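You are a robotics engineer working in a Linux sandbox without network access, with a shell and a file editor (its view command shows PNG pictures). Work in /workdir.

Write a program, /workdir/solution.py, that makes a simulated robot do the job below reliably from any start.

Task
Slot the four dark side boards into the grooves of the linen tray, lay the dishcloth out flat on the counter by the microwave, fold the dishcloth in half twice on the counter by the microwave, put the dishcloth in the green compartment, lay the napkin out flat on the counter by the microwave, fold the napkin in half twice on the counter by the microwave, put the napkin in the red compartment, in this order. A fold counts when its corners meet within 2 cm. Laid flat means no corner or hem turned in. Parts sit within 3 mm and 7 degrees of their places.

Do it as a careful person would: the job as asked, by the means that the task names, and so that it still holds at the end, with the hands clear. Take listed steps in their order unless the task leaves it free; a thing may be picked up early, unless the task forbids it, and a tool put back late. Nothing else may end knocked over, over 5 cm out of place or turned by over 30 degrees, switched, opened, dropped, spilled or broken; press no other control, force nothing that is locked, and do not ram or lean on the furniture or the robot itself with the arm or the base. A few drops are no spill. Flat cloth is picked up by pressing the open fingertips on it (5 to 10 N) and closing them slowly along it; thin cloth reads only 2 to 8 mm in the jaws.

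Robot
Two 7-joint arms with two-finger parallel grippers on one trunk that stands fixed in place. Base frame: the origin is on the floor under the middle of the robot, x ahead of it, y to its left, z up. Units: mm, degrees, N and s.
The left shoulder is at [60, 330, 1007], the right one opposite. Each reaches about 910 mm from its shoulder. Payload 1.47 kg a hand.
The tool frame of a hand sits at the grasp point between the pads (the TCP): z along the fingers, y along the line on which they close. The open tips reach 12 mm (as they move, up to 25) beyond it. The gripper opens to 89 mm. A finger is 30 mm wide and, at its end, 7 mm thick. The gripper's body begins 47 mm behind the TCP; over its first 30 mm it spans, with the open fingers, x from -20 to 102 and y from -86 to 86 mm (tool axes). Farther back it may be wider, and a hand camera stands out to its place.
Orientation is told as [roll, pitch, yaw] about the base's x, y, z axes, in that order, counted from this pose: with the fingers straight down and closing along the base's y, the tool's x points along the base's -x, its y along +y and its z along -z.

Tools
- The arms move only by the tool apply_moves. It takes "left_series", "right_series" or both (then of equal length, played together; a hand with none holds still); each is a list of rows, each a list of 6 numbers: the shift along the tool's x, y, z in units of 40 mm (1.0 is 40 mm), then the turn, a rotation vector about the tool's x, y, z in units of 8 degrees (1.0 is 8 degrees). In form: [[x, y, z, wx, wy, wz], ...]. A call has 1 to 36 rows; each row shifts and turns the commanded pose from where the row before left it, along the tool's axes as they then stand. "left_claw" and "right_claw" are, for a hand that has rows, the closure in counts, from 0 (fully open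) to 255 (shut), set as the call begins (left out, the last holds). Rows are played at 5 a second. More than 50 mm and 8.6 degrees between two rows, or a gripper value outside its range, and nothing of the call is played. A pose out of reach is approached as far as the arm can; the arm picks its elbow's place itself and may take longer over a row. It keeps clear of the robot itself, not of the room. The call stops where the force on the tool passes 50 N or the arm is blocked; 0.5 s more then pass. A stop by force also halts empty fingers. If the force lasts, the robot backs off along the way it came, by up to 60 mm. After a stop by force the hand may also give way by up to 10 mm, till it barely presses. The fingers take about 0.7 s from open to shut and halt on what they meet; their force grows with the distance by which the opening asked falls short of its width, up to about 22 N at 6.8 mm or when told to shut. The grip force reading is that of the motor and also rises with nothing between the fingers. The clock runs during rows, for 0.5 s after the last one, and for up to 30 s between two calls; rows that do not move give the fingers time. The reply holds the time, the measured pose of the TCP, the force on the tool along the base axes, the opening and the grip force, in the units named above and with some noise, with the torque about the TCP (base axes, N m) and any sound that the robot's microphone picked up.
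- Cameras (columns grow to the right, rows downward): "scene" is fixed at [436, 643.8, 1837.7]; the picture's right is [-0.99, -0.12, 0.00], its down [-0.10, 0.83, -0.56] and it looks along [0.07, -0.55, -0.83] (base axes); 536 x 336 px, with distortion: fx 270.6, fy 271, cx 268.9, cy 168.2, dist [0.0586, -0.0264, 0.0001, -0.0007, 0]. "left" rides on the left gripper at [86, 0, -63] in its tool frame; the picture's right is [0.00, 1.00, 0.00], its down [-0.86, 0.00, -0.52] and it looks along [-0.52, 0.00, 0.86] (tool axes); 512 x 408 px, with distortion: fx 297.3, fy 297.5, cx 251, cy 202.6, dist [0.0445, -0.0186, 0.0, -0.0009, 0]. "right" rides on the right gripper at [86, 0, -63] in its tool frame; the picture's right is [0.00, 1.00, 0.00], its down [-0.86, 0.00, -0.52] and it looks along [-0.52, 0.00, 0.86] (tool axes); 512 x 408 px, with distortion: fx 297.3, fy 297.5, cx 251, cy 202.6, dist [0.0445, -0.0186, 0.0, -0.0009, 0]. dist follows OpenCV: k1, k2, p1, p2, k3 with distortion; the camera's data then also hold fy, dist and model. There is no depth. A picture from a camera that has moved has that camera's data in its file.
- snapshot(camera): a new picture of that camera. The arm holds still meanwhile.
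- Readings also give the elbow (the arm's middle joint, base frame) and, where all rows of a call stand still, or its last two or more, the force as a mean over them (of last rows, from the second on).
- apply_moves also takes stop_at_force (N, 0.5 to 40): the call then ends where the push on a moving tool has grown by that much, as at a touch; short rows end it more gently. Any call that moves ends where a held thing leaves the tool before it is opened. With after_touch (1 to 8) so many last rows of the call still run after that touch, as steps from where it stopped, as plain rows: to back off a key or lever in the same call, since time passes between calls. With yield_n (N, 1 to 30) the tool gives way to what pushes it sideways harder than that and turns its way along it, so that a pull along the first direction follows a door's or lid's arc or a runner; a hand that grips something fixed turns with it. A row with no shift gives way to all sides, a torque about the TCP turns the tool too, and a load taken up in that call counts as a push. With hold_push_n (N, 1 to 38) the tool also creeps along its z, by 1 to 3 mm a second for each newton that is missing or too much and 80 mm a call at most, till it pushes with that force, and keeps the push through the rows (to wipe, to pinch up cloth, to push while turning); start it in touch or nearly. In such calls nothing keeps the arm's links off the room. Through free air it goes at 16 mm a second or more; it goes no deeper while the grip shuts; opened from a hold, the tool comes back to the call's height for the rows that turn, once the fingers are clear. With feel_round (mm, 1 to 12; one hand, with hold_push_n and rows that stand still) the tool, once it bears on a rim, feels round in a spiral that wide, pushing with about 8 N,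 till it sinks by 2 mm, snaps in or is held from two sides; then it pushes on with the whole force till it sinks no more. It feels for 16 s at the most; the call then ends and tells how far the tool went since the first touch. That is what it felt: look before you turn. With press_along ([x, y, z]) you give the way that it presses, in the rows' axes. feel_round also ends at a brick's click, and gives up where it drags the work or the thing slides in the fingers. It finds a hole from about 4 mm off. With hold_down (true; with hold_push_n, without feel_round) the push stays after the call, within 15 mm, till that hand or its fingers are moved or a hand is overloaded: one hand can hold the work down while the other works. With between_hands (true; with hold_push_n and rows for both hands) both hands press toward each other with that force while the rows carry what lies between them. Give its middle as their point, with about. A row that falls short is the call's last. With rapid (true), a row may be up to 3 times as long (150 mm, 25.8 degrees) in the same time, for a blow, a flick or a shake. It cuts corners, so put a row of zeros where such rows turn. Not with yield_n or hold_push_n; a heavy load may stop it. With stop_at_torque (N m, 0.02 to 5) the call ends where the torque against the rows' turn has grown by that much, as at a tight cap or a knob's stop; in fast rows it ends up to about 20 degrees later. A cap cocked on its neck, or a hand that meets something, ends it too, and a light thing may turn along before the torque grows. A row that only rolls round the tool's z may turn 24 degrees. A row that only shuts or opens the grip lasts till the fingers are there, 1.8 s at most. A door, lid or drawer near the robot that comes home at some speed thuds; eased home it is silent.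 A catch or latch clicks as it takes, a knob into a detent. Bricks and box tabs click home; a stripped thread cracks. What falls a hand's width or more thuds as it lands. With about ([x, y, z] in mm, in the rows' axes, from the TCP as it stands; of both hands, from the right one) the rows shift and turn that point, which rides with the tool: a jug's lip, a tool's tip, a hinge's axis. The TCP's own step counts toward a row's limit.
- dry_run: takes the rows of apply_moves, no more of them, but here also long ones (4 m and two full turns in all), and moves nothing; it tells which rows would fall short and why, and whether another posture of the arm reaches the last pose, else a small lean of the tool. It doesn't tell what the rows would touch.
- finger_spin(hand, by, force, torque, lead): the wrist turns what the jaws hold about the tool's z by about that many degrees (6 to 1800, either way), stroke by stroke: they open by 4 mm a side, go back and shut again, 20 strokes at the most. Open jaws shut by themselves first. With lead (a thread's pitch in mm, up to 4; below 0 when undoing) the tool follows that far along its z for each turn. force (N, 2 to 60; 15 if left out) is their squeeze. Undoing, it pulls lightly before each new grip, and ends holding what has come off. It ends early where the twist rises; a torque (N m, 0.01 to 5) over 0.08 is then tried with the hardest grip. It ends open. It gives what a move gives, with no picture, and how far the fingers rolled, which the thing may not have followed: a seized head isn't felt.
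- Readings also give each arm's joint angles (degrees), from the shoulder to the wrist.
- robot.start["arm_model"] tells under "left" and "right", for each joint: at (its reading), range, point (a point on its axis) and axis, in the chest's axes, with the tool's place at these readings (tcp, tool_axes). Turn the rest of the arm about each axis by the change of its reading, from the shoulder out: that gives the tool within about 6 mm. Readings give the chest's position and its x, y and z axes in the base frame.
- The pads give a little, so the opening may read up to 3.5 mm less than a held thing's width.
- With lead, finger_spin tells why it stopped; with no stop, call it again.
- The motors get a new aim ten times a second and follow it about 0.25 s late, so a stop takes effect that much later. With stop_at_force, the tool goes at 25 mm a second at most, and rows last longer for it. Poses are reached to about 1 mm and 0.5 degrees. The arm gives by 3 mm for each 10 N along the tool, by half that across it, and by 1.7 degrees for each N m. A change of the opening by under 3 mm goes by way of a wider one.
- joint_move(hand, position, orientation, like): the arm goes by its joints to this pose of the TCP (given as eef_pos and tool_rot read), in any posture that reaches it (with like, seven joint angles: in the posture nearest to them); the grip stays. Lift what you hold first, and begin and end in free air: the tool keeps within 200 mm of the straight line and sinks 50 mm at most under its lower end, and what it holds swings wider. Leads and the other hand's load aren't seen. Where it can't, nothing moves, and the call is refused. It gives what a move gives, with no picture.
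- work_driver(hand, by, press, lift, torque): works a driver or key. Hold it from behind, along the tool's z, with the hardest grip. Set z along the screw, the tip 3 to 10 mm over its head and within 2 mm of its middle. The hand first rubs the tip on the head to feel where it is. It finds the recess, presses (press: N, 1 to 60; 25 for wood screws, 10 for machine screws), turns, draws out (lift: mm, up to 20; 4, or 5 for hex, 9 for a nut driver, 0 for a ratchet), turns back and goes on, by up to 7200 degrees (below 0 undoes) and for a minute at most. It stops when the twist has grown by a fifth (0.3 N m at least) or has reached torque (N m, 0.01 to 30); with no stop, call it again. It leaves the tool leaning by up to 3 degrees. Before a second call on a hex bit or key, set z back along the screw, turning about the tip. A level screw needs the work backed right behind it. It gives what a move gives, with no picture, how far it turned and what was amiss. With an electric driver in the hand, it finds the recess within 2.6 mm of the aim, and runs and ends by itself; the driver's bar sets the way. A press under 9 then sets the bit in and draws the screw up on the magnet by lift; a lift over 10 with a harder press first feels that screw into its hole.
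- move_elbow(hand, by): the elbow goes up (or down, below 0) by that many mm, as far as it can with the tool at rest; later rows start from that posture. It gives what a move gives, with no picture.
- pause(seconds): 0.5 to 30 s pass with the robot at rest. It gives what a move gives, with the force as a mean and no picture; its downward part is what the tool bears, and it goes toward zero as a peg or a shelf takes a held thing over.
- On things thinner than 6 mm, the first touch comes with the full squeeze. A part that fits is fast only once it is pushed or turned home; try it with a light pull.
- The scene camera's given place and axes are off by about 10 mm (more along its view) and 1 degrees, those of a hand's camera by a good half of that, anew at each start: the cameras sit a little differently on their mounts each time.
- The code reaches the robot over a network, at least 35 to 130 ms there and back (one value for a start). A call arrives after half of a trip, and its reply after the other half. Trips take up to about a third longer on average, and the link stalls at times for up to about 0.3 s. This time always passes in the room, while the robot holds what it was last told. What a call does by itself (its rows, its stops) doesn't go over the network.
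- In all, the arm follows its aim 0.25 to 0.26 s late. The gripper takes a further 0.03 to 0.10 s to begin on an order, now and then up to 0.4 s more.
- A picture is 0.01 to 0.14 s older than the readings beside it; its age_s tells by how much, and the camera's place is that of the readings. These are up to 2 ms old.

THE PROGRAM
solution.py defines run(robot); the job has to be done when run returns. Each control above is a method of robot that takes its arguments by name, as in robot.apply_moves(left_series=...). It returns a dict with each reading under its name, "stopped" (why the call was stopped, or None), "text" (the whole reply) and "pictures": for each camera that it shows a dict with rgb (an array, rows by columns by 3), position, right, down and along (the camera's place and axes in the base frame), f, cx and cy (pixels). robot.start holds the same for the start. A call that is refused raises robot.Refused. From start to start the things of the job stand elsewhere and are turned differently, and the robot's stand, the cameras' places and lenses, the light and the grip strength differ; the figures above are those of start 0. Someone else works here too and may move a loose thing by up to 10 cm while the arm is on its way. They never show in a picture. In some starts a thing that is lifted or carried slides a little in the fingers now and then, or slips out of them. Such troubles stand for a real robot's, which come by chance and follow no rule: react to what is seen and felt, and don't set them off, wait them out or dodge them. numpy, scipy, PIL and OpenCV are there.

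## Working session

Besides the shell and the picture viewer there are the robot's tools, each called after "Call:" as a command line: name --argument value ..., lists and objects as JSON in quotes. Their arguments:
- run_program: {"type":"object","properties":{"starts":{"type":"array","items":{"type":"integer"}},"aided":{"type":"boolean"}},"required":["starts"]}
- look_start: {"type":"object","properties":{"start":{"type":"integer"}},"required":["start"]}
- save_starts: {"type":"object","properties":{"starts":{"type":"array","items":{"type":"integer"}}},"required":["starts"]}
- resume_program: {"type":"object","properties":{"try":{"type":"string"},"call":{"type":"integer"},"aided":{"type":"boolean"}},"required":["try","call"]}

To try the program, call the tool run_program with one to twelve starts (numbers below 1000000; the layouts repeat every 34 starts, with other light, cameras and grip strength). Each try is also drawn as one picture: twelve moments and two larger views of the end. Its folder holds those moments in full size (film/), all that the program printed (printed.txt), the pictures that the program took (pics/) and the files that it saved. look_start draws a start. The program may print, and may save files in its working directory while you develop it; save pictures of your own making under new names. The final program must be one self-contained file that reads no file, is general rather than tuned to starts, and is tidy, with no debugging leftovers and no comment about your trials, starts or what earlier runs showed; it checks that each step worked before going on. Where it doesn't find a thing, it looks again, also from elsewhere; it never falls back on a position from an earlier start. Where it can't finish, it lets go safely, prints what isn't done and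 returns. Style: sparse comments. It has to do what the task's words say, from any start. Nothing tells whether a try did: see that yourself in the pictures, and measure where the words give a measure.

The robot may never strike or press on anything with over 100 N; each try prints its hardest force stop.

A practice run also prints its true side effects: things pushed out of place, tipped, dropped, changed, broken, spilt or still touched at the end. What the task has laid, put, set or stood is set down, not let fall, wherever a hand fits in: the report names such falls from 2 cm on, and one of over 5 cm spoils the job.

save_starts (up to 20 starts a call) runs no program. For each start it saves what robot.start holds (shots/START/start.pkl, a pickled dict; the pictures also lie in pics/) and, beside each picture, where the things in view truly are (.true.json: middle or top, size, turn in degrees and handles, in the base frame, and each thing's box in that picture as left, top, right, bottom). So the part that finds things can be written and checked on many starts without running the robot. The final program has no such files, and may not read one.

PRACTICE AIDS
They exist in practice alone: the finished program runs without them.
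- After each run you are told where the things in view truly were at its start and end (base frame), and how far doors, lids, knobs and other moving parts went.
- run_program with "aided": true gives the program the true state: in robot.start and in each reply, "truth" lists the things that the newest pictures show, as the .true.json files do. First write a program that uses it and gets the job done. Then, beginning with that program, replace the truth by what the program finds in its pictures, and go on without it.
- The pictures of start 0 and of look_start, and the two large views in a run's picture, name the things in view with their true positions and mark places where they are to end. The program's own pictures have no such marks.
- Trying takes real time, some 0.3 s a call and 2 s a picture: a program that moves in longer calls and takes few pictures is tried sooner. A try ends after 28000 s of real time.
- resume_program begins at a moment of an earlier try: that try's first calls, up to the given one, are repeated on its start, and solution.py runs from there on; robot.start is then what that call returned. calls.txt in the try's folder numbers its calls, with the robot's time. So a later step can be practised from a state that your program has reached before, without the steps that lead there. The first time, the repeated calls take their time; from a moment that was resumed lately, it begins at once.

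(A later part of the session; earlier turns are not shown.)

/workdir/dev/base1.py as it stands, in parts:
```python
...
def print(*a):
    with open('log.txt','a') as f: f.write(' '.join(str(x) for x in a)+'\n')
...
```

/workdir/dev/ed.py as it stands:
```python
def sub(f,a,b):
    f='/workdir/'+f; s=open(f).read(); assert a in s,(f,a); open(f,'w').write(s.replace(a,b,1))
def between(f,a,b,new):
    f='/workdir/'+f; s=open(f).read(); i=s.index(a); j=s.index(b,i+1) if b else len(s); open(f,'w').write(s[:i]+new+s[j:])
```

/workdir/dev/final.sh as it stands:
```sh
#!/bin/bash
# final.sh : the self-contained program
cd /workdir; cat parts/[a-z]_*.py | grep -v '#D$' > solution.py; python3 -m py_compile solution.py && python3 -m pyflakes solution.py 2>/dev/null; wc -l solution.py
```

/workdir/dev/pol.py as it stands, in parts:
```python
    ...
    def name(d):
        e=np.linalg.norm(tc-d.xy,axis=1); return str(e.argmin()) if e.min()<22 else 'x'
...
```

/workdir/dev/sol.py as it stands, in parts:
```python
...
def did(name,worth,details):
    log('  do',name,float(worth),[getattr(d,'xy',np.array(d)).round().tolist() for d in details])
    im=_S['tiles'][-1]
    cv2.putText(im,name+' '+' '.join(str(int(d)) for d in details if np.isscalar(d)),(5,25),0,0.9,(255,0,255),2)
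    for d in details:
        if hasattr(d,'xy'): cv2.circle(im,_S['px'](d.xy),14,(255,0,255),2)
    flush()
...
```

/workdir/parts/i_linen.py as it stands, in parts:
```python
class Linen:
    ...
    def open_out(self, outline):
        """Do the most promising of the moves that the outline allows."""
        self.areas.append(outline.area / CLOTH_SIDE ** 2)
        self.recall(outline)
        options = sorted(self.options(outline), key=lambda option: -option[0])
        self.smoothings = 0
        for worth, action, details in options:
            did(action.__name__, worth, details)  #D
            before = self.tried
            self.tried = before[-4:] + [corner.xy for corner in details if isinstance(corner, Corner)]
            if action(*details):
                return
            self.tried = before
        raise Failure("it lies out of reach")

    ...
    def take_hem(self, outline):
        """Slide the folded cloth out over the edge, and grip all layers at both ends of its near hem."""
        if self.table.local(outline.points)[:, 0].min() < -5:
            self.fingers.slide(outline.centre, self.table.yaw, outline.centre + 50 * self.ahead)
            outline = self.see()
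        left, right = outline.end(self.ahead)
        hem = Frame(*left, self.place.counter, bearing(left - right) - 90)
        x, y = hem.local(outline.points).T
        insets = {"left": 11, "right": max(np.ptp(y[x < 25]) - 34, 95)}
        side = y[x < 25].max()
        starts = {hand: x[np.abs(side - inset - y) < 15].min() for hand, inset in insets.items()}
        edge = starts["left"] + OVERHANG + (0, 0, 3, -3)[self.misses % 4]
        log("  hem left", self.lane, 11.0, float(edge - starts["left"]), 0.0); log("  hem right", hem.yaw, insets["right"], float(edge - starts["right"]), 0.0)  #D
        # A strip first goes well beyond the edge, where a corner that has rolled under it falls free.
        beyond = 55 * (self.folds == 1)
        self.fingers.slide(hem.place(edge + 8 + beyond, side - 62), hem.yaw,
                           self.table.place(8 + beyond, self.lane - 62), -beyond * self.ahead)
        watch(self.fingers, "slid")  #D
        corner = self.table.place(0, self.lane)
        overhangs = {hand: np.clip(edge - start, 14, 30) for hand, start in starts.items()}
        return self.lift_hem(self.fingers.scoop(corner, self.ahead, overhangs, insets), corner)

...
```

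```bash
cd /workdir && sed -n 481,900p solution.py
```

```text
            middle = hem[:22].mean(0)
            along = np.linalg.svd(hem[:22] - middle)[2][0]
            along *= np.sign(along @ (middle - outline[index]))
            stray = np.abs(cross(along, hem - middle)) - 0.1 * np.arange(len(hem))
            lines.append((middle, along))
            self.runs.append(5 + np.argmax(stray > 1.5))
        (a, self.ahead), (b, self.behind) = lines
        self.angle = (bearing(self.behind) - bearing(self.ahead)) % 360
        self.inward = heading(bearing(self.ahead) + self.angle / 2)
        slant = cross(self.ahead, self.behind)
        self.xy = a + self.ahead * cross(b - a, self.behind) / slant if slant > 0.5 else outline[index]
        self.score = self.likeness(outline, whiteness(self.xy))

    def likeness(self, outline, whiteness):
        """The odds that it is one of the cloth's own corners: square, sharp, far out, and with little of the stripes."""
        x, y = np.mgrid[-24:51, -24:51]
        local = Frame(*self.xy, 0, bearing(self.inward) - 45).local(outline)
        inside = cv2.fillPoly(np.zeros(x.shape, np.uint8), [np.rint(local + 24).astype(np.int32)], 1)
        misfit = (inside != (np.minimum(x, y) >= 0))[np.hypot(x, y) < 50].mean()
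        blunt = min(np.linalg.norm(local, axis=1).min(), 8)
        return expit(2.8 - 0.7 * np.log(misfit + 0.01) - self.angle / 26 - 0.42 * blunt
                     + np.linalg.norm(local.mean(0)) / 68 - 2 * np.sqrt(whiteness))

    def hems(self, sense):
        """The way of its hem that runs counter-clockwise (sense 1) or clockwise, and the way from that hem inward."""
        along = bearing(self.inward) - sense * np.clip(self.angle / 2, 25, 45)
        return heading(along), heading(along + 90 * sense)


class Outline:
    """A cloth's silhouette on the counter, counter-clockwise in steps of about a millimetre."""

    def __init__(self, points, whole, stripes, darkest):
        self.points, self.whole, self.stripes, self.darkest = points, whole, stripes, darkest
        self.polygon = points.astype(np.float32)
        moments = cv2.moments(self.polygon)
        self.area = moments["m00"]
        self.centre = np.array([moments["m10"], moments["m01"]]) / self.area
        ahead, behind = np.roll(points, -16, 0) - points, np.roll(points, 16, 0) - points
        angle = (bearing(behind.T) - bearing(ahead.T)) % 360
        tips = np.flatnonzero((angle < 150) & (angle == ndimage.minimum_filter1d(angle, 25, mode="wrap")))
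        self.corners = sorted((Corner(points, i, self.whiteness) for i in tips), key=lambda corner: -corner.score)

    def whiteness(self, xy):
        """The stripes' share in a corner at xy, compared with their share in the whole."""
        return (np.linalg.norm(self.stripes - xy, axis=1) < 45).sum() / 1400 / (len(self.stripes) / self.area + 0.01)

    def hem(self, first, second):
        """How much the outline from one corner to the next looks like one whole side of the cloth."""
        count = (second.index - first.index) % len(self.points)
        steps = np.diff(np.roll(self.points, -first.index, 0)[5:max(count - 5, 40):12], axis=0)
        kink = np.abs(nearest(np.diff(bearing(steps.T)), 0)).max()
        return np.exp(-((count - CLOTH_SIDE + 14) / 30) ** 2 - (kink / 60) ** 4)

    def adjacent(self, first, second):
        """How likely two corners are to share a side: the circle on a diagonal would hold the whole cloth."""
        squares = sum(((self.points - corner.xy) ** 2).sum(1) for corner in (first, second))
        if squares.max() > 2 * CLOTH_SIDE ** 2:
            return 1.0
        spans = [np.linalg.norm(third.xy - corner.xy) for corner in (first, second)
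                 for third in self.corners if third.score > 0.3 and third not in (first, second)]
        return np.interp(max(spans) / np.linalg.norm(first.xy - second.xy), (0.9, 1.1), (0.12, 0.8)) if spans else 0.45

    def frame(self):
        """The corners of the smallest rectangle around it, counter-clockwise."""
        box = cv2.boxPoints(cv2.minAreaRect(self.polygon)).astype(float)
        return box[np.argsort(bearing((box - self.centre).T))]

    def tips(self, body=(1, 0)):
        """The outermost point toward each corner of its frame, beginning with the side opposite body."""
        box = self.frame()
        box = np.roll(box, -np.argmin((box + np.roll(box, -1, 0)) @ body), 0)
        ways = [unit(box[i] - box[i - 1]) + unit(box[i] - box[i - 3]) for i in range(4)]
        return np.array([self.points[np.argmax(self.points @ way)] for way in ways])

    def end(self, body):
        """The left and the right corner of the side opposite body."""
        tips = self.tips(body)
        way = unit(tips[2] + tips[3] - tips[0] - tips[1])
        return [bounding_corner(self.points, -way, heading(bearing(way) + turn)) for turn in (90, -90)]

    def full_corners(self):
        """Where the corners would be if each side ran on as straight as its middle."""
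        tips, lines = self.tips(), []
        for a, b in zip(np.roll(tips, 1, 0), tips):
            middle = self.points[np.linalg.norm(self.points - self.nearest((a + b) / 2), axis=1) < 75]
            lines.append((middle.mean(0), np.linalg.svd(middle - middle.mean(0), full_matrices=False)[2][0]))
        return [a + u * cross(b - a, v) / cross(u, v) for (a, u), (b, v) in zip(lines, lines[1:] + lines[:1])]

    def square(self, side, slack):
        """Whether it is the open cloth, with no corner or hem drawn in by more than slack."""
        tips = self.tips()
        diagonals = np.linalg.norm(tips[:2] - tips[2:], axis=1) / np.sqrt(2)
        if min(np.sqrt(self.area), *diagonals + 8, self.shortest_side() + 11) < side - 8 - slack:
            return False
        dent = max(cv2.pointPolygonTest(tips.astype(np.float32), tuple(point), True) for point in self.points)
        return dent < 8 + slack and min(map(self.depth, self.full_corners())) > -slack

    def shortest_side(self):
        tips = self.tips()
        return np.linalg.norm(tips - np.roll(tips, 1, 0), axis=1).min()

    def fullness(self):
        return self.area / np.prod(cv2.minAreaRect(self.polygon)[1])

    def oblong(self, width, length):
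        """Whether it is about that rectangle, of whose length some may hang out of sight."""
        sides = cv2.minAreaRect(self.polygon)[1]
        return self.fullness() > 0.85 and any(abs(a - width) < 25 and -50 < b - length < 25 for a, b in (sides, sides[::-1]))

    def nearest(self, xy):
        return self.points[np.argmin(np.linalg.norm(self.points - xy, axis=1))]

    def depth(self, xy):
        return cv2.pointPolygonTest(self.polygon, (float(xy[0]), float(xy[1])), True)


def cloth_dye(view, colour):
    """Positive where the picture has the cloth's colour."""
    red, blue = view.tints()
    dye = np.minimum(-0.2 - red, -0.08 - blue) if colour == "green" else np.minimum(red - 0.5, blue + 0.3)
    dye[view.rgb.max(2) < 30] = -1
    return dye


def relative_light(light, patch):
    """The light at each place of a patch, stripes aside, compared with that around it."""
    plain = cv2.morphologyEx(cv2.GaussianBlur(light, (0, 0), 1.5), cv2.MORPH_OPEN, disc(8))
    weight, around = (cv2.GaussianBlur(image * patch, (0, 0), 22) for image in (np.ones_like(plain), plain))
    return (plain * weight / (around + 1e-3))[patch > 0]


def cloth_outlines(view, colour, grid, z):
    """Patches of the cloth's colour with its white stripes filled in, the largest first."""
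    dyed = (view.sample(cloth_dye(view, colour), grid, z, -1) > 0).astype(np.uint8)
    mask = cv2.morphologyEx(cv2.morphologyEx(dyed, cv2.MORPH_OPEN, disc(1)), cv2.MORPH_CLOSE, disc(9))
    stripes = grid[cv2.erode(mask, disc(3)) > dyed]
    light = view.sample(view.rgb.max(2).astype(np.float32), grid, z)
    outlines = []
    for contour in cv2.findContours(mask, cv2.RETR_EXTERNAL, cv2.CHAIN_APPROX_NONE)[0]:
        if cv2.contourArea(contour) < 2000:
            continue
        points = ndimage.gaussian_filter1d(grid[contour[:, 0, 1], contour[:, 0, 0]], 1, axis=0, mode="wrap")
        if cross(points, np.roll(points, -1, 0)).sum() < 0:
            points = points[::-1]
        walked = np.r_[0, np.cumsum(np.linalg.norm(np.diff(points, axis=0), axis=1))]
        points = np.array([np.interp(np.arange(walked[-1]), walked, axis) for axis in points.T]).T
        pixels = view.project(np.c_[points, np.full(len(points), z)])
        whole = (pixels > 3).all() and (pixels < np.array(view.rgb.shape[1::-1]) - 4).all()
        patch = cv2.erode(cv2.fillPoly(np.zeros_like(mask), [contour], 1), disc(4))
        outlines.append(Outline(points, whole, stripes, relative_light(light, patch).min(initial=1)))
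    return sorted(outlines, key=lambda outline: -outline.area)


def counter_edge(view, z, origin, yaw, depths, stations):
    """A point and the inward bearing of the straight edge where the light counter begins, going toward yaw."""
    light = np.log(view.rgb.astype(np.float32).mean(2) + 10)
    cloth = np.maximum(cloth_dye(view, "green"), cloth_dye(view, "red")) > 0
    light[cv2.dilate(cv2.erode(cloth.astype(np.uint8), disc(1)), disc(6)) > 0] = np.nan
    edges = []
    for turn in yaw + np.arange(-15.0, 15.1):
        strip = view.sample(light, level_grid(origin, turn, depths, stations), z, np.nan)
        step = np.nan_to_num(np.tanh(2 * (strip[4:] - strip[:-4]))).mean(1)
        edges.append((step.max(), origin + depths[step.argmax() + 2] * heading(turn), turn))
    strength, point, turn = max(edges, key=lambda edge: edge[0])
    return (point, turn) if strength > 0.2 else None


class Workplace:
    """The arms, and what has been measured of the tray and the counter."""

    def __init__(self, robot):
        self.arms = Arms(robot)
        self.tray = None
        self.counter = None
        self.table = None
        self.left_edge = None

    def rest_pose(self, hand):
        shoulder = self.arms.shoulder[hand]
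        return pose(shoulder[:2] + [400, 60 * SIDE[hand]], shoulder[2] + 170, 180 * SIDE[hand])

    def survey(self):
        """Find the tray, and calibrate each hand's camera on its marks."""
        arms = self.arms
        for camera in ("scene", "left", "right"):
            marks = locate_marks(View(arms.robot.start["pictures"][camera]))
            if marks is not None:
                self.tray = Tray.from_marks(marks)
        arms.move({hand: self.rest_pose(hand) for hand in HANDS})
        if self.tray is None:
            self.tray = Tray.from_marks(self.search_tray("right"))
        self.calibrate("left")
        floor = self.tray.z
        arms.move({"left": self.rest_pose("left")})
        self.calibrate("right")
        self.counter = (floor + self.tray.z) / 2 - TRAY_FLOOR

    def search_tray(self, hand):
        arms = self.arms
        for x, y in itertools.product((450, 520), (180, 300, 60)):
            place = arms.shoulder[hand] + [x, -y * SIDE[hand], 260]
            arms.move({hand: arms.reaching(hand, pose(place, place[2], 180 * SIDE[hand], (20, 0)))})
            marks = locate_marks(arms.look(hand))
            if marks is not None:
                return marks
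        raise Failure("the linen tray was not found")

    def calibrate(self, hand):
        arms = self.arms
        stations = [(400, 180, 30, 0.0, -0.2), (330, 100, 15, 0.0, 0.05), (330, 150, 10, 0.3, -0.2),
                    (200, 180, 25, 0.0, -0.05), (320, 200, 0, -0.3, -0.25), (330, 255, 15, 0.0, 0.05)]
        for _ in range(3):
            sightings = []
            for distance, yaw, lean, right, down in stations:
                middle = np.r_[self.tray.xy, self.tray.z]
                lean = lean * arms.outward(hand, middle)
                arms.move({hand: arms.viewpoint(hand, middle, distance, yaw * SIDE[hand], lean, right, down)}, rest=1)
                sightings += self.tray.sightings(arms.look(hand))
            if len(sightings) >= 8:
                tray, mount, misfit = fit_tray(sightings, self.tray, np.zeros(6), True)
                if misfit < 0.5:
                    self.tray, arms.mount[hand], arms.cast[hand] = tray, mount, colour_cast(sightings)
                    return
            self.tray = Tray.from_marks(self.search_tray(hand))
        raise Failure("the %s camera could not be calibrated" % hand)

    def relocate_tray(self, hand, bare_marks=2):
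        arms, tray = self.arms, self.tray
        for shift in (0, 0, 40, -40):
            target = np.r_[tray.place(0, shift), tray.z]
            above = arms.viewpoint(hand, target, 260, 180 * SIDE[hand] + tray.yaw, 20 * heading(tray.yaw))
            arms.move({hand: above}, step=45, turn=14, rest=1)
            sightings = tray.sightings(arms.look(hand))
            if len(sightings) >= bare_marks:
                self.tray = fit_tray(sightings, tray, arms.mount[hand], False)[0]
                return
            tray = Tray.from_marks(self.search_tray(hand))
            tray.z = self.tray.z
        raise Failure("the linen tray was lost")

    def overlook(self, xy):
        """A picture of the counter around xy, with the right hand out of the way."""
        above = self.arms.viewpoint("left", np.r_[xy, self.counter], 470, 180, (22, 0))
        self.arms.move({"left": above, "right": self.rest_pose("right")}, grip=OPEN, rest=1)
        for hand in HANDS:
            self.arms.untwist(hand)
        return self.arms.look("left")

    def find_table(self):
        """The frame of the free counter: on its front edge, midway between the tray and its left edge."""
        tray = self.tray
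        for x, y in ((80, 420), (0, 500), (-40, 350)):
            view = self.overlook(tray.place(x, y))
            front = counter_edge(view, self.counter, tray.place(0, y), tray.yaw,
                                 np.arange(-300.0, -20), np.arange(-150.0, 150, 2))
            side = front and counter_edge(view, self.counter, front[0], front[1] - 90,
                                          np.arange(y - 800.0, y - 500), np.arange(60.0, 260, 2))
            if side:
                left = heading(front[1] + 90)
                self.left_edge = ((side[0] - tray.xy) @ left - TRAY_HALF[1]) / 2 + 9
                self.table = Frame(*(side[0] - self.left_edge * left), self.counter, front[1])
                return self.table
        raise Failure("the counter's edges were not found")

    def inland(self, xy):
        """How far a place is from the counter's nearest edge."""
        x, y = self.table.local(xy)
        return min(x, self.left_edge - y)

    def tray_offset(self, view):
        """How far the marks in this picture lie from where they are expected; None if unseen."""
        gaps = []
        for _, colour, outline in self.tray.sightings(view):
            rim = view.on_level(outline, self.tray.z) - self.tray.mark(colour)
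            gaps.append(np.linalg.lstsq(np.c_[2 * rim, np.ones(len(rim))], (rim ** 2).sum(1), rcond=None)[0][:2])
        return np.mean(gaps, axis=0) if gaps else None


class Joiner:
    """Moves the side boards from the rack into the tray's grooves with the right hand."""

    HAND = "right"
    LEAN, DIP, CARRY, GAPE, TOUCH = 20.0, 2.5, 72.0, 26.0, 27.7
    GRASP = np.array([6.0, 4.0])

    def __init__(self, place):
        self.place, self.arms = place, place.arms
        self.top = place.counter + BOARD_TOP
        self.depth = TRAY_FLOOR + BOARD_HEIGHT - BOARD_TOP
        self.grasp = self.GRASP.copy()
        self.waiting, self.disturbed, self.source, self.fallen = [], False, None, None

    def holding(self, middle, yaw, rise=0.0, dip=0.0):
        """The hand's pose with the held board's top edge at middle, raised, and dipped at its near end."""
        ahead = self.grasp[0] - np.radians(dip) * (BOARD_HEIGHT + self.grasp[1])
        return pose(middle + ahead * heading(yaw), self.top + self.grasp[1] + rise, yaw - 180,
                    (self.LEAN + dip) * heading(yaw))

    def has_board(self):
        return 2 < self.arms.width(self.HAND) < 8

    def trayward(self, middle, yaw):
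        return heading(nearest(yaw + 90, bearing(self.place.tray.xy - middle), 180))

    def find_boards(self):
        arms, tray = self.arms, self.place.tray
        for spot in ((0, -290), (90, -330), (0, -420), (140, -150)):
            centre, views = tray.place(*spot), []
            for lean in (-10, 10):
                above = arms.viewpoint(self.HAND, np.r_[centre, self.top], 310, -180, (25, lean))
                arms.move({self.HAND: above}, grip=OPEN, rest=1)
                views.append(arms.look(self.HAND))
            boards = [(middle, yaw) for middle, yaw in standing_boards(views, centre, self.top)
                      if (np.abs(tray.local(middle)) > TRAY_HALF + 20).any()
                      and (not self.source or abs(nearest(yaw - self.source[1], 0, 180)) < 45)]
            self.fallen = self.disturbed and lying_board(views, centre, tray.z + BOARD_THICK)
            if boards or self.fallen:
                return sorted(boards, key=lambda board: np.linalg.norm(board[0] - tray.xy))
        raise Failure("no side board was found")

    def fetch(self):
        arms, hand = self.arms, self.HAND
        for attempt in range(12):
            self.grasp = self.GRASP.copy()
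            self.waiting = self.waiting or self.find_boards()
            if self.fallen and (attempt % 3 == 2 or not self.waiting):
                self.waiting = []
                if self.pick_flat(*self.fallen) and self.pass_over():
                    return
                continue
            middle, yaw = self.waiting.pop(attempt // 2 % len(self.waiting))
            ahead = middle + 15 * heading(yaw)
            arms.move({hand: [self.holding(ahead, yaw, self.CARRY), self.holding(ahead, yaw, 36)]},
                      step=[80, 30], grip=self.GAPE, rest=1)
            seen = board_close_up(arms.look(hand), middle, yaw, self.top)
            if seen is None and self.disturbed and attempt % 2:
                # A board that slipped may lean on this one and hide its edge.
                seen = middle + 5 * self.trayward(middle, yaw)
            if seen is not None and self.pick(seen, yaw):
                self.source = seen, yaw
                return
            arms.move({hand: shifted(arms.aim[hand], z=60)}, step=30)
            self.waiting = []
        raise Failure("a side board could not be picked up")

    def pick(self, middle, yaw, rise=0.0):
        arms, hand = self.arms, self.HAND
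        self.grasp = self.GRASP.copy()
        arms.move({hand: [self.holding(middle, yaw, rise + 29), self.holding(middle, yaw, rise)]}, step=5, stop_at_force=5)
        if arms.measured(hand)[2] < self.top + rise + 17:
            arms.grip([hand], 0)
            if arms.width(hand) > 1.5 * BOARD_THICK:
                self.single_out(middle, yaw)
                rise = self.depth
            now = arms.measured(hand)
            self.grasp = np.array([(now[:2] - middle) @ heading(yaw), now[2] - self.top - rise])
        if self.has_board():
            arms.move({hand: [shifted(arms.aim[hand], z=z) for z in (16, self.CARRY)]}, step=[6, 30])
        if not self.has_board():
            self.disturbed = True
            arms.grip([hand], self.GAPE)
        return self.has_board()

    def single_out(self, middle, yaw):
        """Draw a board that leans on its neighbour upright, let one of them sink into a slot, and grip above that one."""
        arms, hand = self.arms, self.HAND
        aside = 15 * self.trayward(middle, yaw)
        arms.move({hand: shifted(arms.aim[hand], aside, 15)}, step=5, rest=2)
        for rise in (23, 27, 30, 32):
            arms.grip([hand], 17)
            arms.move({hand: self.holding(middle + aside, yaw, rise)}, step=3)
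            arms.grip([hand], 0)
            if self.has_board():
                break

    def pick_flat(self, middle, yaw):
        """Take a fallen board by its long edges."""
        arms, hand = self.arms, self.HAND
        flat = pose(middle, self.place.counter + 12, yaw - 180)
        arms.move({hand: [shifted(flat, z=z) for z in (120, 70)]}, step=[80, 30], grip=72, rest=1)
        arms.move({hand: flat}, step=4, stop_at_force=3)
        arms.move({hand: shifted(arms.aim[hand], z=shortening(72) - shortening(BOARD_HEIGHT))})
        arms.grip([hand], 0)
        arms.move({hand: shifted(flat, z=150)}, step=20)
        return abs(arms.width(hand) - BOARD_HEIGHT) < 6

    def pass_over(self):
        """Pass a board that is held by its edges to the left hand and back, to hold it upright by its faces."""
        arms, rest = self.arms, self.place.rest_pose("left")
        top = np.r_[arms.shoulder["right"][:2] + (450, 210), self.top + 150]
        roll = lean_matrix((0, -38))
        edges = pose(top[:2] - (0, 18), top[2] - BOARD_HEIGHT / 2, -180, (0, 90))
        end, faces = pose(top[:2] - (78, 0), top[2] - 2, 0, (45, 0)), self.holding(top[:2], 180, 150)
        offered, taken = (pose_of(top + roll @ (p[:3] - top), roll @ axes(p), p[3]) for p in (edges, end))
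        for giver, offer, take, gape in (("right", offered, taken, 72), ("left", end, faces, self.GAPE)):
            taker = OTHER[giver]
            if arms.move({giver: offer, taker: backed(take, 70)}, step=45, turn=14):
                break
            arms.grip([taker], self.GAPE)
            arms.sync()
            arms.move({giver: offer, taker: take}, step=10, rest=1)
            arms.grip([taker], 0)
            arms.grip([giver], gape)
            arms.move({giver: [backed(offer, 70), shifted(backed(offer, 90), z=50)]}, step=20)
        arms.move({"left": rest}, step=60)
        return self.has_board()

    def line_up(self, groove):
        """Measure the groove and the held board in one picture, with the board's end clear of the tray."""
        arms, hand = self.arms, self.HAND
        for attempt in range(4):
            tray = self.place.tray
            middle, yaw = tray.place(*groove[:2]), tray.yaw + groove[2]
            beyond = tray.place(groove[0] + 30, groove[1])
            arms.move({hand: self.holding(beyond, yaw, self.CARRY)}, step=45, turn=14, rest=1)
            if not self.has_board():
                raise Mishap("the board slipped out")
            view = arms.look(hand)
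            offset = self.place.tray_offset(view)
```

```bash
cd /workdir && sed -n 901,1300p solution.py
```

```text
            if attempt > 1 and (offset is None or np.linalg.norm(offset) < 6):
                offset = np.zeros(2) if offset is None else np.clip(offset, -1.4, 1.4)
            if offset is not None and np.linalg.norm(offset) < 2:
                now = arms.measured(hand)
                held = board_close_up(view, now[:2] - self.grasp[0] * heading(yaw), yaw, now[2] - self.grasp[1])
                if held is not None:
                    self.grasp[0] = (now[:2] - held) @ heading(yaw)
                    offset += np.clip((now[:2] - held) @ heading(yaw + 90), -1, 1) * heading(yaw + 90)
                return middle + offset, yaw
            self.place.relocate_tray(hand)
        raise Failure("the linen tray keeps moving")

    def regrip(self, groove):
        """Stand the board on the tray's floor, aslant over its groove, and take a fresh hold of it."""
        arms, hand = self.arms, self.HAND
        middle, yaw = self.line_up(groove)
        yaw += 2.5 * np.sign(groove[1])
        self.grasp[1] = self.GRASP[1]
        standing = self.holding(middle, yaw, self.depth)
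        arms.move({hand: shifted(standing, z=55)})
        arms.move({hand: standing}, step=5, stop_at_force=3)
        arms.grip([hand], 10)
        arms.move({hand: standing}, step=3, stop_at_force=8)
        arms.grip([hand], 0)
        self.grasp[1] += arms.measured(hand)[2] - standing[2]
        arms.move({hand: shifted(standing, z=self.CARRY - self.depth)}, step=20)

    def slot(self, middle, yaw):
        """Dip the near corner into the groove, slide it to the groove's end, and lower the rest."""
        arms, hand = self.arms, self.HAND
        drop = np.radians(self.DIP) * (BOARD_LENGTH / 2 + self.grasp[0])

        def dipped(along, aside, corner_height):
            return self.holding(middle + along * heading(yaw) + aside * heading(yaw + 90), yaw,
                                self.depth + drop + corner_height, self.DIP)

        arms.move({hand: dipped(3, 0, 22)}, step=25)
        for aside in (0, 0.8, -0.8, 1.6, -1.6):
            corner = middle + (3 - BOARD_LENGTH / 2) * heading(yaw) + aside * heading(yaw + 90)
            arms.sync([hand])
            if arms.move({hand: [dipped(3, aside, 6), dipped(3, aside, 2)]}, step=[5, 4], stop_at_force=3):
                raise Mishap("the board has slid in the fingers")
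            arms.settle(hand, dipped(3, aside, 2), np.r_[corner, self.place.tray.z + 2], 0.45)
            arms.aim[hand] = dipped(3, aside, 2 + arms.measured(hand)[2] - dipped(3, aside, 2)[2])
            arms.move({hand: dipped(3, aside, -4.5)}, step=2, stop_at_force=2.5)
            if arms.measured(hand)[2] < dipped(3, aside, -1.4)[2]:
                break
        else:
            raise Mishap("the groove was not felt")
        for along in (-1.5, -3):
            arms.move({hand: dipped(along, aside, -4.5)}, step=2)
            level = self.holding(middle + (along + 1) * heading(yaw) + aside * heading(yaw + 90), yaw)
            arms.move({hand: [dipped(along, aside, -9.3), shifted(level, z=1.5), shifted(level, z=-3)]},
                      step=2, turn=1, stop_at_force=6)
            if arms.measured(hand)[2] < level[2] + 4:
                break
        if not self.has_board():
            raise Mishap("the board slipped out")

    def press_home(self, middle, yaw):
        """Let go, and press on the top edge to feel that the board is home; else pick it up again."""
        arms, hand = self.arms, self.HAND
        arms.grip([hand], 18)
        home = pose(middle, self.top + self.TOUCH, yaw - 180, self.LEAN * heading(yaw))
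        over = shifted(home, z=14)
        arms.move({hand: [shifted(arms.aim[hand], z=34), over]}, step=20)
        arms.move({hand: [over, over, shifted(home, z=-8)]}, step=3, grip=0, stop_at_force=4)
        proud = arms.measured(hand)[2] - home[2]
        arms.move({hand: shifted(over, z=14)})
        if proud > 2.2:
            arms.grip([hand], self.GAPE)
            self.pick(middle, yaw, proud)
        if not -3 < proud <= 2.2:
            raise Mishap("the board is not home")

    def fit(self, groove):
        for attempt in range(6):
            try:
                if not self.has_board():
                    self.fetch()
                if attempt or self.disturbed:
                    self.regrip(groove)
                middle, yaw = self.line_up(groove)
                self.slot(middle, yaw)
                return self.press_home(middle, yaw)
            except Mishap as mishap:
                self.disturbed |= not self.has_board()
                clear = self.arms.measured(self.HAND)
                clear[2] = self.top + self.CARRY + 10
                self.arms.move({self.HAND: clear}, step=20)
        raise Failure("a side board would not go into its groove")

    def recover(self):
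        """Put a board that is still held back where it stood."""
        arms, hand = self.arms, self.HAND
        if self.source and self.has_board():
            arms.move({hand: self.holding(*self.source, self.CARRY)}, step=45, turn=14)
            arms.move({hand: self.holding(*self.source)}, step=5, stop_at_force=4)
        arms.grip([hand], self.GAPE)
        arms.move({hand: shifted(arms.aim[hand], z=80)}, step=30)

    def work(self):
        for groove in GROOVES:
            self.fit(groove)
            self.place.relocate_tray(self.HAND)


class Pinch:
    """A hand's hold on cloth: where the pads meet, the way they close, and how far the hand follows meanwhile."""

    def __init__(self, hand, xy, way, gape, sweep=0.0, inward=np.zeros(2), floor=0.0):
        self.hand, self.xy, self.way, self.gape, self.sweep = hand, xy, way, gape, sweep
        self.inward, self.floor, self.yaw = inward, floor, None

    @classmethod
    def of_hem(cls, hand, tip, way, across):
        """Beside the point tip; way is square to the hem and across runs along it."""
        return cls(hand, tip + BITE * way + 9 * across, way, BITE + 11, BITE / 2 + 5, across)

    def raised(self, rise):
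        return pose(self.xy, self.floor + rise, self.yaw)


class Line:
    """A line of the cloth that both hands hold; at each of its ends, the cloth lies toward that end's body."""

    def __init__(self, pinches, ends, bodies):
        self.pinches, self.ends, self.bodies = pinches, ends, bodies
        self.length = np.linalg.norm(ends[0] - ends[1])
        self.sense = np.sign(cross(bodies[0] + bodies[1], ends[0] - ends[1]))

    def left(self, way):
        return self.sense * heading(bearing(way) + 90)

    def twist(self, body, way):
        """How far a hand turns till its end lies toward way, without the arms crossing."""
        swing = nearest(bearing(self.left(way)), 90) - nearest(bearing(self.ends[0] - self.ends[1]), 90)
        return nearest(bearing(way) - bearing(body), swing)

    def lifted(self, stages):
        return {p.hand: [shifted(p.raised(rise), along * body) for along, rise in stages]
                for p, body in zip(self.pinches, self.bodies)}

    def swung(self, base, way, low, high):
        """Waypoints that turn the line about its middle on the way to base, so that it stays taut."""
        start, end = self.lifted([(0, low)]), self.paths(base, way, [(0, high)])
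        chords = [(p["left"][0] - p["right"][0])[:2] for p in (start, end)]
        paths = {hand: np.linspace(start[hand][0], end[hand][0], 5) for hand in HANDS}
        turned = heading(np.linspace(*(nearest(bearing(chord), 90) for chord in chords), 5)).T
        bulge = turned * np.linspace(*np.linalg.norm(chords, axis=1), 5)[:, None] - np.linspace(*chords, 5)
        for hand in HANDS:
            paths[hand][:, :2] += SIDE[hand] * bulge / 2
        return paths

    def paths(self, base, way, stages):
        """Waypoints for stages, each the hands' distance from base toward way and their rise."""
        paths = {}
        for p, end, body in zip(self.pinches, self.ends, self.bodies):
            twist = self.twist(body, way)
            aside = (self.length / 2 - abs(cross(body, p.xy - end))) * SIDE[p.hand] * self.left(way)
            paths[p.hand] = [pose(base + (along + (p.xy - end) @ body) * way + aside, rise, p.yaw + twist) for along, rise in stages]
        return paths


class Clamp:
    """Both hands' flat hold on the ends of a hem: for each, how deep it is and how far from the left end."""

    YAWS, CANTS, LEAN = {"left": 90, "right": -270}, {"left": 50, "right": 0}, 32

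    def __init__(self, depths, insets):
        self.depths, self.insets = depths, insets

    @classmethod
    def tips(cls, hand, xy, rise, way, lean, cant=0, gape=0):
        """The pads' plane leans toward way, the wrist is canted to the left in it, and the lower pad's corner is at xy."""
        square = pose(xy, rise, bearing(way) + cls.YAWS[hand], lean * way)
        frame = axes(square) @ Rotation.from_euler("y", cls.CANTS[hand] + cant, degrees=True).as_matrix()
        middle = square[:3] + frame @ [15, -gape / 2, shortening(gape)]
        return pose_of(middle - [0, 0, 15 * abs(frame[2, 0])], frame, square[3])

    def paths(self, corner, way, stages):
        """Waypoints for stages, each a shift toward way, a rise and a lean."""
        left = heading(bearing(way) + 90)
        return {hand: [self.tips(hand, corner + (self.depths[hand] + along) * way - self.insets[hand] * left, rise, way, lean)
                       for along, rise, lean in stages] for hand in HANDS}


class Fingers:
    """Works on cloth with poses that give the fingertips' place and their rise over the counter."""

    HULL = np.array([(x, y * share, z) for share in (-1, -0.5, 0, 0.5, 1) for x, y, z in
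                     [(-20, 80, -47), (20, 80, -47), (-20, 80, -77), (20, 80, -77), (60, 25, -47), (102, 25, -47),
                      (105, 25, -77), (-40, 40, -105), (-42, 42, -140), (-45, 45, -180), (-15, 40, 0), (15, 40, 0)]])

    def __init__(self, place):
        self.place, self.arms = place, place.arms

    def tcp(self, hand, tips, way=None):
        p = upright = shifted(tips, z=self.place.counter + TIP)
        for _ in range(3):
            p = np.r_[upright[:4], self.arms.reaching(hand, np.r_[p[:4], tips[4:]], way, 60)[4:]]
            frame = axes(p)
            p = shifted(p, -TIP * frame[:2, 2], 15 * abs(frame[2, 0]) - TIP * (1 + frame[2, 2]))
        return p

    def straddling(self, pinch):
        """The open fingertips' pose, level on both sides of the hem; None if the hand can't get there."""
        hand, tray = pinch.hand, self.place.tray
        tips = shifted(pinch.raised(0), -pinch.sweep * pinch.way)
        p = self.tcp(hand, tips, heading(nearest(pinch.yaw, bearing(self.arms.outward(hand, tips)), 180)))
        hull = p[:3] + self.HULL[self.HULL[:, 2] <= -pinch.floor] @ axes(p).T
        room = hull[:, 2] - self.place.counter - BOARD_TOP * (np.abs(tray.local(hull[:, :2])) < TRAY_HALF + 6).all(1)
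        return np.r_[tips[:4], p[4:]] if room.min() > 6 and self.arms.span(hand, p) < ARM_SPAN + 3 else None

    def wind(self, pinch, goal, twist):
        """Choose the wrist's turn so that it can twist on the way to goal; returns how awkward that is."""
        strains, square = {}, bearing(pinch.way)
        for skew, turns in itertools.product((0, 20, -20), np.arange(-630, 631, 180)):
            pinch.way, pinch.yaw = heading(square + skew), square + skew + turns
            ends = SIDE[pinch.hand] * np.array([pinch.yaw + turn - bearing(self.arms.outward(pinch.hand, xy))
                                                for turn, xy in ((0, pinch.xy), (twist, goal))])
            start = self.straddling(pinch) if np.abs(ends - 180).max() < 168 else None
            strains[skew, turns] = (np.inf if start is None or np.linalg.norm(start[4:]) > 54 else
                                    abs(ends.mean() - 205) + 8 * np.linalg.norm(start[4:]) + 7 * abs(skew))
        skew, turns = min(strains, key=strains.get)
        pinch.way, pinch.yaw = heading(square + skew), square + skew + turns
        return strains[skew, turns]

    def easiest(self, pinches, goal, twist):
        strains = [self.wind(pinch, goal, twist) for pinch in pinches]
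        return pinches[np.argmin(strains)] if min(strains) < np.inf else None

    def can_lay(self, line, base, way):
        return all(self.wind(p, base + 115 * SIDE[p.hand] * line.left(way), line.twist(body, way)) < np.inf
                   for p, body in zip(line.pinches, line.bodies))

    def move(self, paths, **options):
        paths = {hand: [self.tcp(hand, p) for p in np.atleast_2d(path)] for hand, path in paths.items()}
        stopped = self.arms.move(paths, **options)
        if stopped:
            raise Mishap(stopped)

    def carry(self, paths, step=20, turn=8, **options):
        self.move(paths, step=step, turn=turn, **options)
        if not all(map(self.holds, paths)):
            raise Mishap("the cloth slipped out")

    def pinch(self, pinches, press=10):
        """Press both fingertips down, and sweep the cloth up to the inner one with the outer one."""
        arms = self.arms
        for p in pinches:
            outer = p.xy - (p.sweep + p.gape / 2) * p.way
            p.xy = p.xy + p.way * next((d for d in range(30) if self.place.inland(outer + d * p.way) > 4), 0)
            start = self.straddling(p)
            if start is not None:
                # A leaning pad touches with one corner only, which has to land on the cloth.
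                p.xy = p.xy + p.inward * np.clip(start[4:] @ p.inward, 0, 12)
        starts = {p.hand: self.straddling(p) for p in pinches}
        if any(p is None for p in starts.values()):
            raise Mishap("out of reach")
        gapes = np.linspace(pinches[0].gape, 0, 5)
        shortened = shortening(gapes)
        self.move({hand: [shifted(p, z=110), shifted(p, z=25)] for hand, p in starts.items()},
                  step=[90, 35], grip=gapes[0], rest=1)
        arms.sync(starts)
        self.move({hand: shifted(p, z=-shortened[0] - 2) for hand, p in starts.items()}, step=8)
        for gape, growth in zip(gapes[1:], -np.diff(shortened)):
            for _ in range(6 if gape == gapes[1] else 2 if gape > 20 else 0):
                tilts = {p.hand: 1.2 * self.rocks(p) for p in pinches}
                if not any(tilts.values()) and min(arms.force(hand)[2] for hand in starts) > 0.65 * press:
                    break
                arms.move({p.hand: self.bearing_down(p, press, 0, tilts[p.hand]) for p in pinches})
            arms.move({p.hand: shifted(self.bearing_down(p, press, p.sweep / 5, 0), z=growth) for p in pinches}, grip=gape)
        if not all(map(self.holds, starts)):
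            raise Mishap("the pinch came up empty")

    def rocks(self, pinch):
        """Whether the inner fingertip bears nearly all of the push."""
        arms, hand = self.arms, pinch.hand
        force = arms.force(hand)
        moment = 1000 * np.array(arms.reading[hand + "_moment"]) - np.cross(TIP * axes(arms.aim[hand])[:, 2], force)
        return force[2] > 3 and cross(moment, pinch.way) > 0.22 * force[2] * (arms.width(hand) + 7)

    def bearing_down(self, pinch, press, sweep, tilt):
        """The hand's next pose: nearer to the wanted push, and with the outer fingertip tilted down."""
        aim = self.arms.aim[pinch.hand]
        rise = (0.25 if sweep else 0.5) * (self.arms.force(pinch.hand)[2] - press) - 0.2 * tilt
        place = aim[:3] + np.r_[(sweep - np.radians(tilt) * TIP) * pinch.way, rise]
        return pose_of(place, lean_matrix(tilt * pinch.way) @ axes(aim), aim[3])

    def slide(self, xy, yaw, goal, detour=(0, 0)):
        """Press both left fingertips on folded cloth, and move it whole to the goal, square with the counter."""
        arms = self.arms
        tips = pose(xy, -shortening(OPEN), yaw + 180)
        self.move({"left": [shifted(tips, z=z) for z in (80, 22)]}, step=[80, 30], grip=OPEN, rest=1)
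        arms.sync(["left"])
        self.move({"left": shifted(tips, z=1)}, step=7, rest=1)
        end = arms.measured("left")[:2] + goal - xy
        pressing = shifted(arms.aim["left"], z=0.6 * (arms.force("left")[2] - 4))
        there = pressing + pose(goal - xy, 0, self.place.table.yaw - yaw)
        arms.move({"left": [pressing, shifted(there, detour), there]}, step=8, turn=2, rest=1)
        arms.move({"left": shifted(arms.aim["left"], end - arms.measured("left")[:2])})
        arms.move({"left": [shifted(arms.aim["left"], z=z) for z in (15, 90)]}, step=[8, 40])

    def scoop(self, corner, way, overhangs, insets):
        """Get a finger under each end of a hem that overhangs the counter's edge, turn the hem up, and shut on it."""
        left, lean = heading(bearing(way) + 90), Clamp.LEAN

        def go(gape, lefts, rights, **options):
            """A stage is a shift ahead and aside, a rise, a lean and an added cant."""
            self.move({hand: [Clamp.tips(hand, corner + ahead * way + (aside * SIDE[hand] - insets[hand]) * left,
                                         rise, way, *tilts, gape) for ahead, aside, rise, *tilts in stages]
                       for hand, stages in zip(HANDS, (lefts, rights))}, grip=gape, **options)

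        def arc(slope, back=0, up=0, aside=0):
            """The right stage at which the hem's end, at that slope, rests on the lower pad."""
            depth = overhangs["right"] - 4 + (90 - lean - slope) / 11
            ahead, rise = overhangs["right"] * heading(180 - slope) + depth * heading(lean - 90)
            return ahead - back, aside, rise + up, lean, 0

        go(80, [(0, 110, 170, 10, -5), (0, 80, 70, 25, 7), (-12, 50, 0, 66, 7)],
           [arc(0, 0, 170, 50), arc(0, 10, 80), arc(0, 10, 35)], step=[70, 45, 30], turn=16, rest=1)
        self.arms.sync()
        go(80, [(-2.5, 38, -27, 66, 7), (-2.5, 0, -27, 66, 7)], [arc(-30, 18, 5), arc(-30, 3, 3)], step=[17, 14])
        go(80, [(-2.5, 0, -16, 66, 7), (-4.5, 0, -9, 66, 7), (-5, 0, -4, 66, 7), (-3, 0, -3, 63, 7), (-2, 0, 1, 50, 7)],
           [arc(slope, 2) for slope in (-14, 2, 18, 34, 50)], step=7, turn=10)
        for gape in (50, 28, 12, 0):
            go(gape, [(-2, 0, 2, 40, 0)], [arc(90 - lean)], step=8, turn=10)
        return Clamp({"left": overhangs["left"] - 3, "right": overhangs["right"] - 4}, insets)

    def tauten(self, line, base, way, stage, longest):
        """Part the hands until the line between them is taut."""
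        line.length = longest
        goals = {hand: self.tcp(hand, path[0]) for hand, path in line.paths(base, way, [stage]).items()}
        self.arms.move(goals, step=1.6, stop_at_force=2.5)
        line.length -= sum(SIDE[hand] * (goals[hand] - self.arms.aim[hand])[:2] @ line.left(way) for hand in HANDS)

    def pat_down(self, tips, way):
        """Let go of a corner, and flatten the curl that the left hand's pinch leaves in a single layer."""
        arms = self.arms
        if arms.width("left") > 4.5:
            return self.let_go(["left"])
        tips = pose(tips[:2] - 4 * way, 0, tips[3])
        arms.grip(["left"], 50, rest=1)
        arms.move({"left": shifted(arms.aim["left"], z=25)}, step=15)
        self.move({"left": shifted(tips, z=35)}, grip=0, rest=2)
        arms.sync(["left"])
        self.move({"left": [shifted(tips, z=12), shifted(tips, -4 * way, -1)]}, step=[12, 5], rest=1)
        self.let_go(["left"], 16 * self.holds("left"))

    def splay(self, corner, out):
        """Hold the cloth down with one left fingertip, and open the other outward over its corner."""
        arms = self.arms
        tips = pose(corner - 66 * out, 0, nearest(bearing(out) + 90, 190, 180), 2.5 * out)
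        self.move({"left": [shifted(tips, z=rise) for rise in (70, 16)]}, step=[70, 20], grip=8, rest=1)
        arms.sync(["left"])
        self.move({"left": tips}, step=8)
        for gape in range(19, 75, 11):
            rise = 0.25 * (arms.force("left")[2] - 8) + shortening(gape - 11) - shortening(gape)
            arms.move({"left": shifted(arms.aim["left"], 5.5 * out, rise)}, grip=gape)
        arms.move({"left": shifted(arms.aim["left"], z=75)}, step=30)

    def holds(self, hand):
        return 1 < self.arms.width(hand) < 25

    def let_go(self, hands, opening=OPEN):
        arms = self.arms
        arms.grip(hands, opening, rest=1)
        arms.move({hand: [shifted(arms.aim[hand], z=z) for z in (30, 110)] for hand in hands}, step=[15, 45])


class Linen:
    """Flattens, folds and stows one cloth on the counter to the left of the tray."""

    def __init__(self, place, colour):
        self.place, self.arms, self.colour = place, place.arms, colour
        self.fingers = Fingers(place)
        self.table = place.table or place.find_table()
        self.middle = self.table.place(170, 0)
        self.ahead, self.left = heading(self.table.yaw), heading(self.table.yaw + 90)
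        self.grid = level_grid(self.table.xy, self.table.yaw, np.arange(-75.0, 545), np.arange(-255.0, 285))
        self.tried, self.laid, self.areas, self.neighbours = [], [], [], []
        self.side = CLOTH_SIDES[colour]
        self.lane = max(self.table.local(self.arms.shoulder["left"][:2])[1] - 35, -35)
        self.folds, self.smoothings, self.inspections, self.misses, self.creased = 0, 0, 0, 0, False
        self.last_side = np.zeros((2, 2)), 1
        self.thickest = 3.6

    def outlines(self, view, colour):
        return cloth_outlines(view, colour, self.grid, self.place.counter + 2)

    def see(self):
        for x, y in ((120, self.lane - 35) if self.folds else (225, 0), (355, 55), (185, -85), (185, 125), (335, -85)):
            view = self.place.overlook(self.table.place(x, y))
            outline = next(iter(self.outlines(view, self.colour)), None)
            if outline and outline.whole:
                self.neighbours = [patch for other in CLOTH_SIDES.keys() - {self.colour} for patch in self.outlines(view, other)]
                return outline
        raise Failure("it was not found")
```

```bash
cd /workdir && python3 - <<'E'
import sys; sys.path.insert(0,'dev')
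from ed import *
sub('parts/i_linen.py','''        # A strip first goes well beyond the edge, where a corner that has rolled under it falls free.
        beyond = 55 * (self.folds == 1)
''','''        # After a miss a strip first goes well beyond the edge, where a corner that has rolled under it can fall free.
        beyond = 55 * (self.folds == 1 and self.misses > 0)
''')
E
dev/final.sh
cat > dev/lint.py <<'E'
import ast, builtins, symtable, re, collections
src=open('/workdir/solution.py').read()
top=symtable.symtable(src,'s','exec')
glob={s.get_name() for s in top.get_symbols() if s.is_assigned() or s.is_imported() or s.is_namespace()}
def walk(t,path=''):
    for s in t.get_symbols():
        if s.is_global() and s.is_referenced() and s.get_name() not in glob and not hasattr(builtins,s.get_name()):
            print('UNDEFINED',path,t.get_name(),s.get_name())
    for c in t.get_children(): walk(c,path+'.'+t.get_name())
walk(top)
tree=ast.parse(src)
words=collections.Counter(re.findall(r'[A-Za-z_]\w*',src))
for n in ast.walk(tree):
    if isinstance(n,(ast.FunctionDef,ast.ClassDef)):
        uses=sum(1 for m in ast.walk(tree) if (isinstance(m,ast.Name) and m.id==n.name) or (isinstance(m,ast.Attribute) and m.attr==n.name))
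        if not uses and not n.name.startswith('__'): print('UNUSED def',n.name)
    if isinstance(n,ast.FunctionDef):
        loads={m.id for m in ast.walk(n) if isinstance(m,ast.Name) and isinstance(m.ctx,ast.Load)}
        stores={m.id for m in ast.walk(n) if isinstance(m,ast.Name) and isinstance(m.ctx,ast.Store)}|{a.arg for a in n.args.args}|{m.name for m in ast.walk(n) if isinstance(m,ast.ExceptHandler) and m.name}
        u=stores-loads-{'_','self','cls'}
        if u: print('UNUSED local',n.name,u)
loads={m.id for m in ast.walk(tree) if isinstance(m,ast.Name) and isinstance(m.ctx,ast.Load)}|{m.attr for m in ast.walk(tree) if isinstance(m,ast.Attribute) and isinstance(m.ctx,ast.Load)}
print('unused globals',glob-loads-{'run'})
print('unused attrs',{m.attr for m in ast.walk(tree) if isinstance(m,ast.Attribute) and isinstance(m.ctx,ast.Store)}-loads)
selfloads={m.attr for m in ast.walk(tree) if isinstance(m,ast.Attribute) and isinstance(m.value,ast.Name) and m.value.id in('self','arms') and isinstance(m.ctx,ast.Load)}
defined={m.attr for m in ast.walk(tree) if isinstance(m,ast.Attribute) and isinstance(m.ctx,ast.Store)}|{n.name for n in ast.walk(tree) if isinstance(n,ast.FunctionDef)}|{m.id for m in ast.walk(tree) if isinstance(m,ast.Name) and isinstance(m.ctx,ast.Store)}
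print('undefined attrs',selfloads-defined)
print('longest line',max(map(len,src.splitlines())))
E
python3 dev/lint.py
```

```text
1653 solution.py
UNUSED def run
UNUSED local fit {'mishap'}
UNUSED local open_out {'worth'}
UNUSED local work {'mishap'}
unused globals set()
unused attrs set()
undefined attrs set()
longest line 149
```

```bash
cd /workdir && grep -n "mishap\b" parts/*.py; sed -i 's/except Mishap as mishap:/except Mishap:/; s/\(log(.*\)mishap)\(.*#D\)/\1__import__("sys").exc_info()[1])\2/' parts/g_boards.py parts/i_linen.py
python3 - <<'E'
import sys; sys.path.insert(0,'dev')
from ed import *
sub('parts/i_linen.py','''        for worth, action, details in options:
            did(action.__name__, worth, details)  #D''','''        for _, action, details in options:
            did(action.__name__, _, details)  #D''')
E
grep -n "exc_info" parts/*.py; dev/final.sh; python3 dev/lint.py; cp solution.py dev/final_v1.py; python3 -c "import solution"
```

```text
parts/g_boards.py:243:            except Mishap as mishap:
parts/g_boards.py:244:                log("MISHAP", mishap)  #D
parts/i_linen.py:375:            except Mishap as mishap:
parts/i_linen.py:376:                log("MISHAP", mishap)  #D
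parts/g_boards.py:244:                log("MISHAP", __import__("sys").exc_info()[1])  #D
parts/i_linen.py:376:                log("MISHAP", __import__("sys").exc_info()[1])  #D
1653 solution.py
UNUSED def run
unused globals set()
unused attrs set()
undefined attrs set()
longest line 149
```

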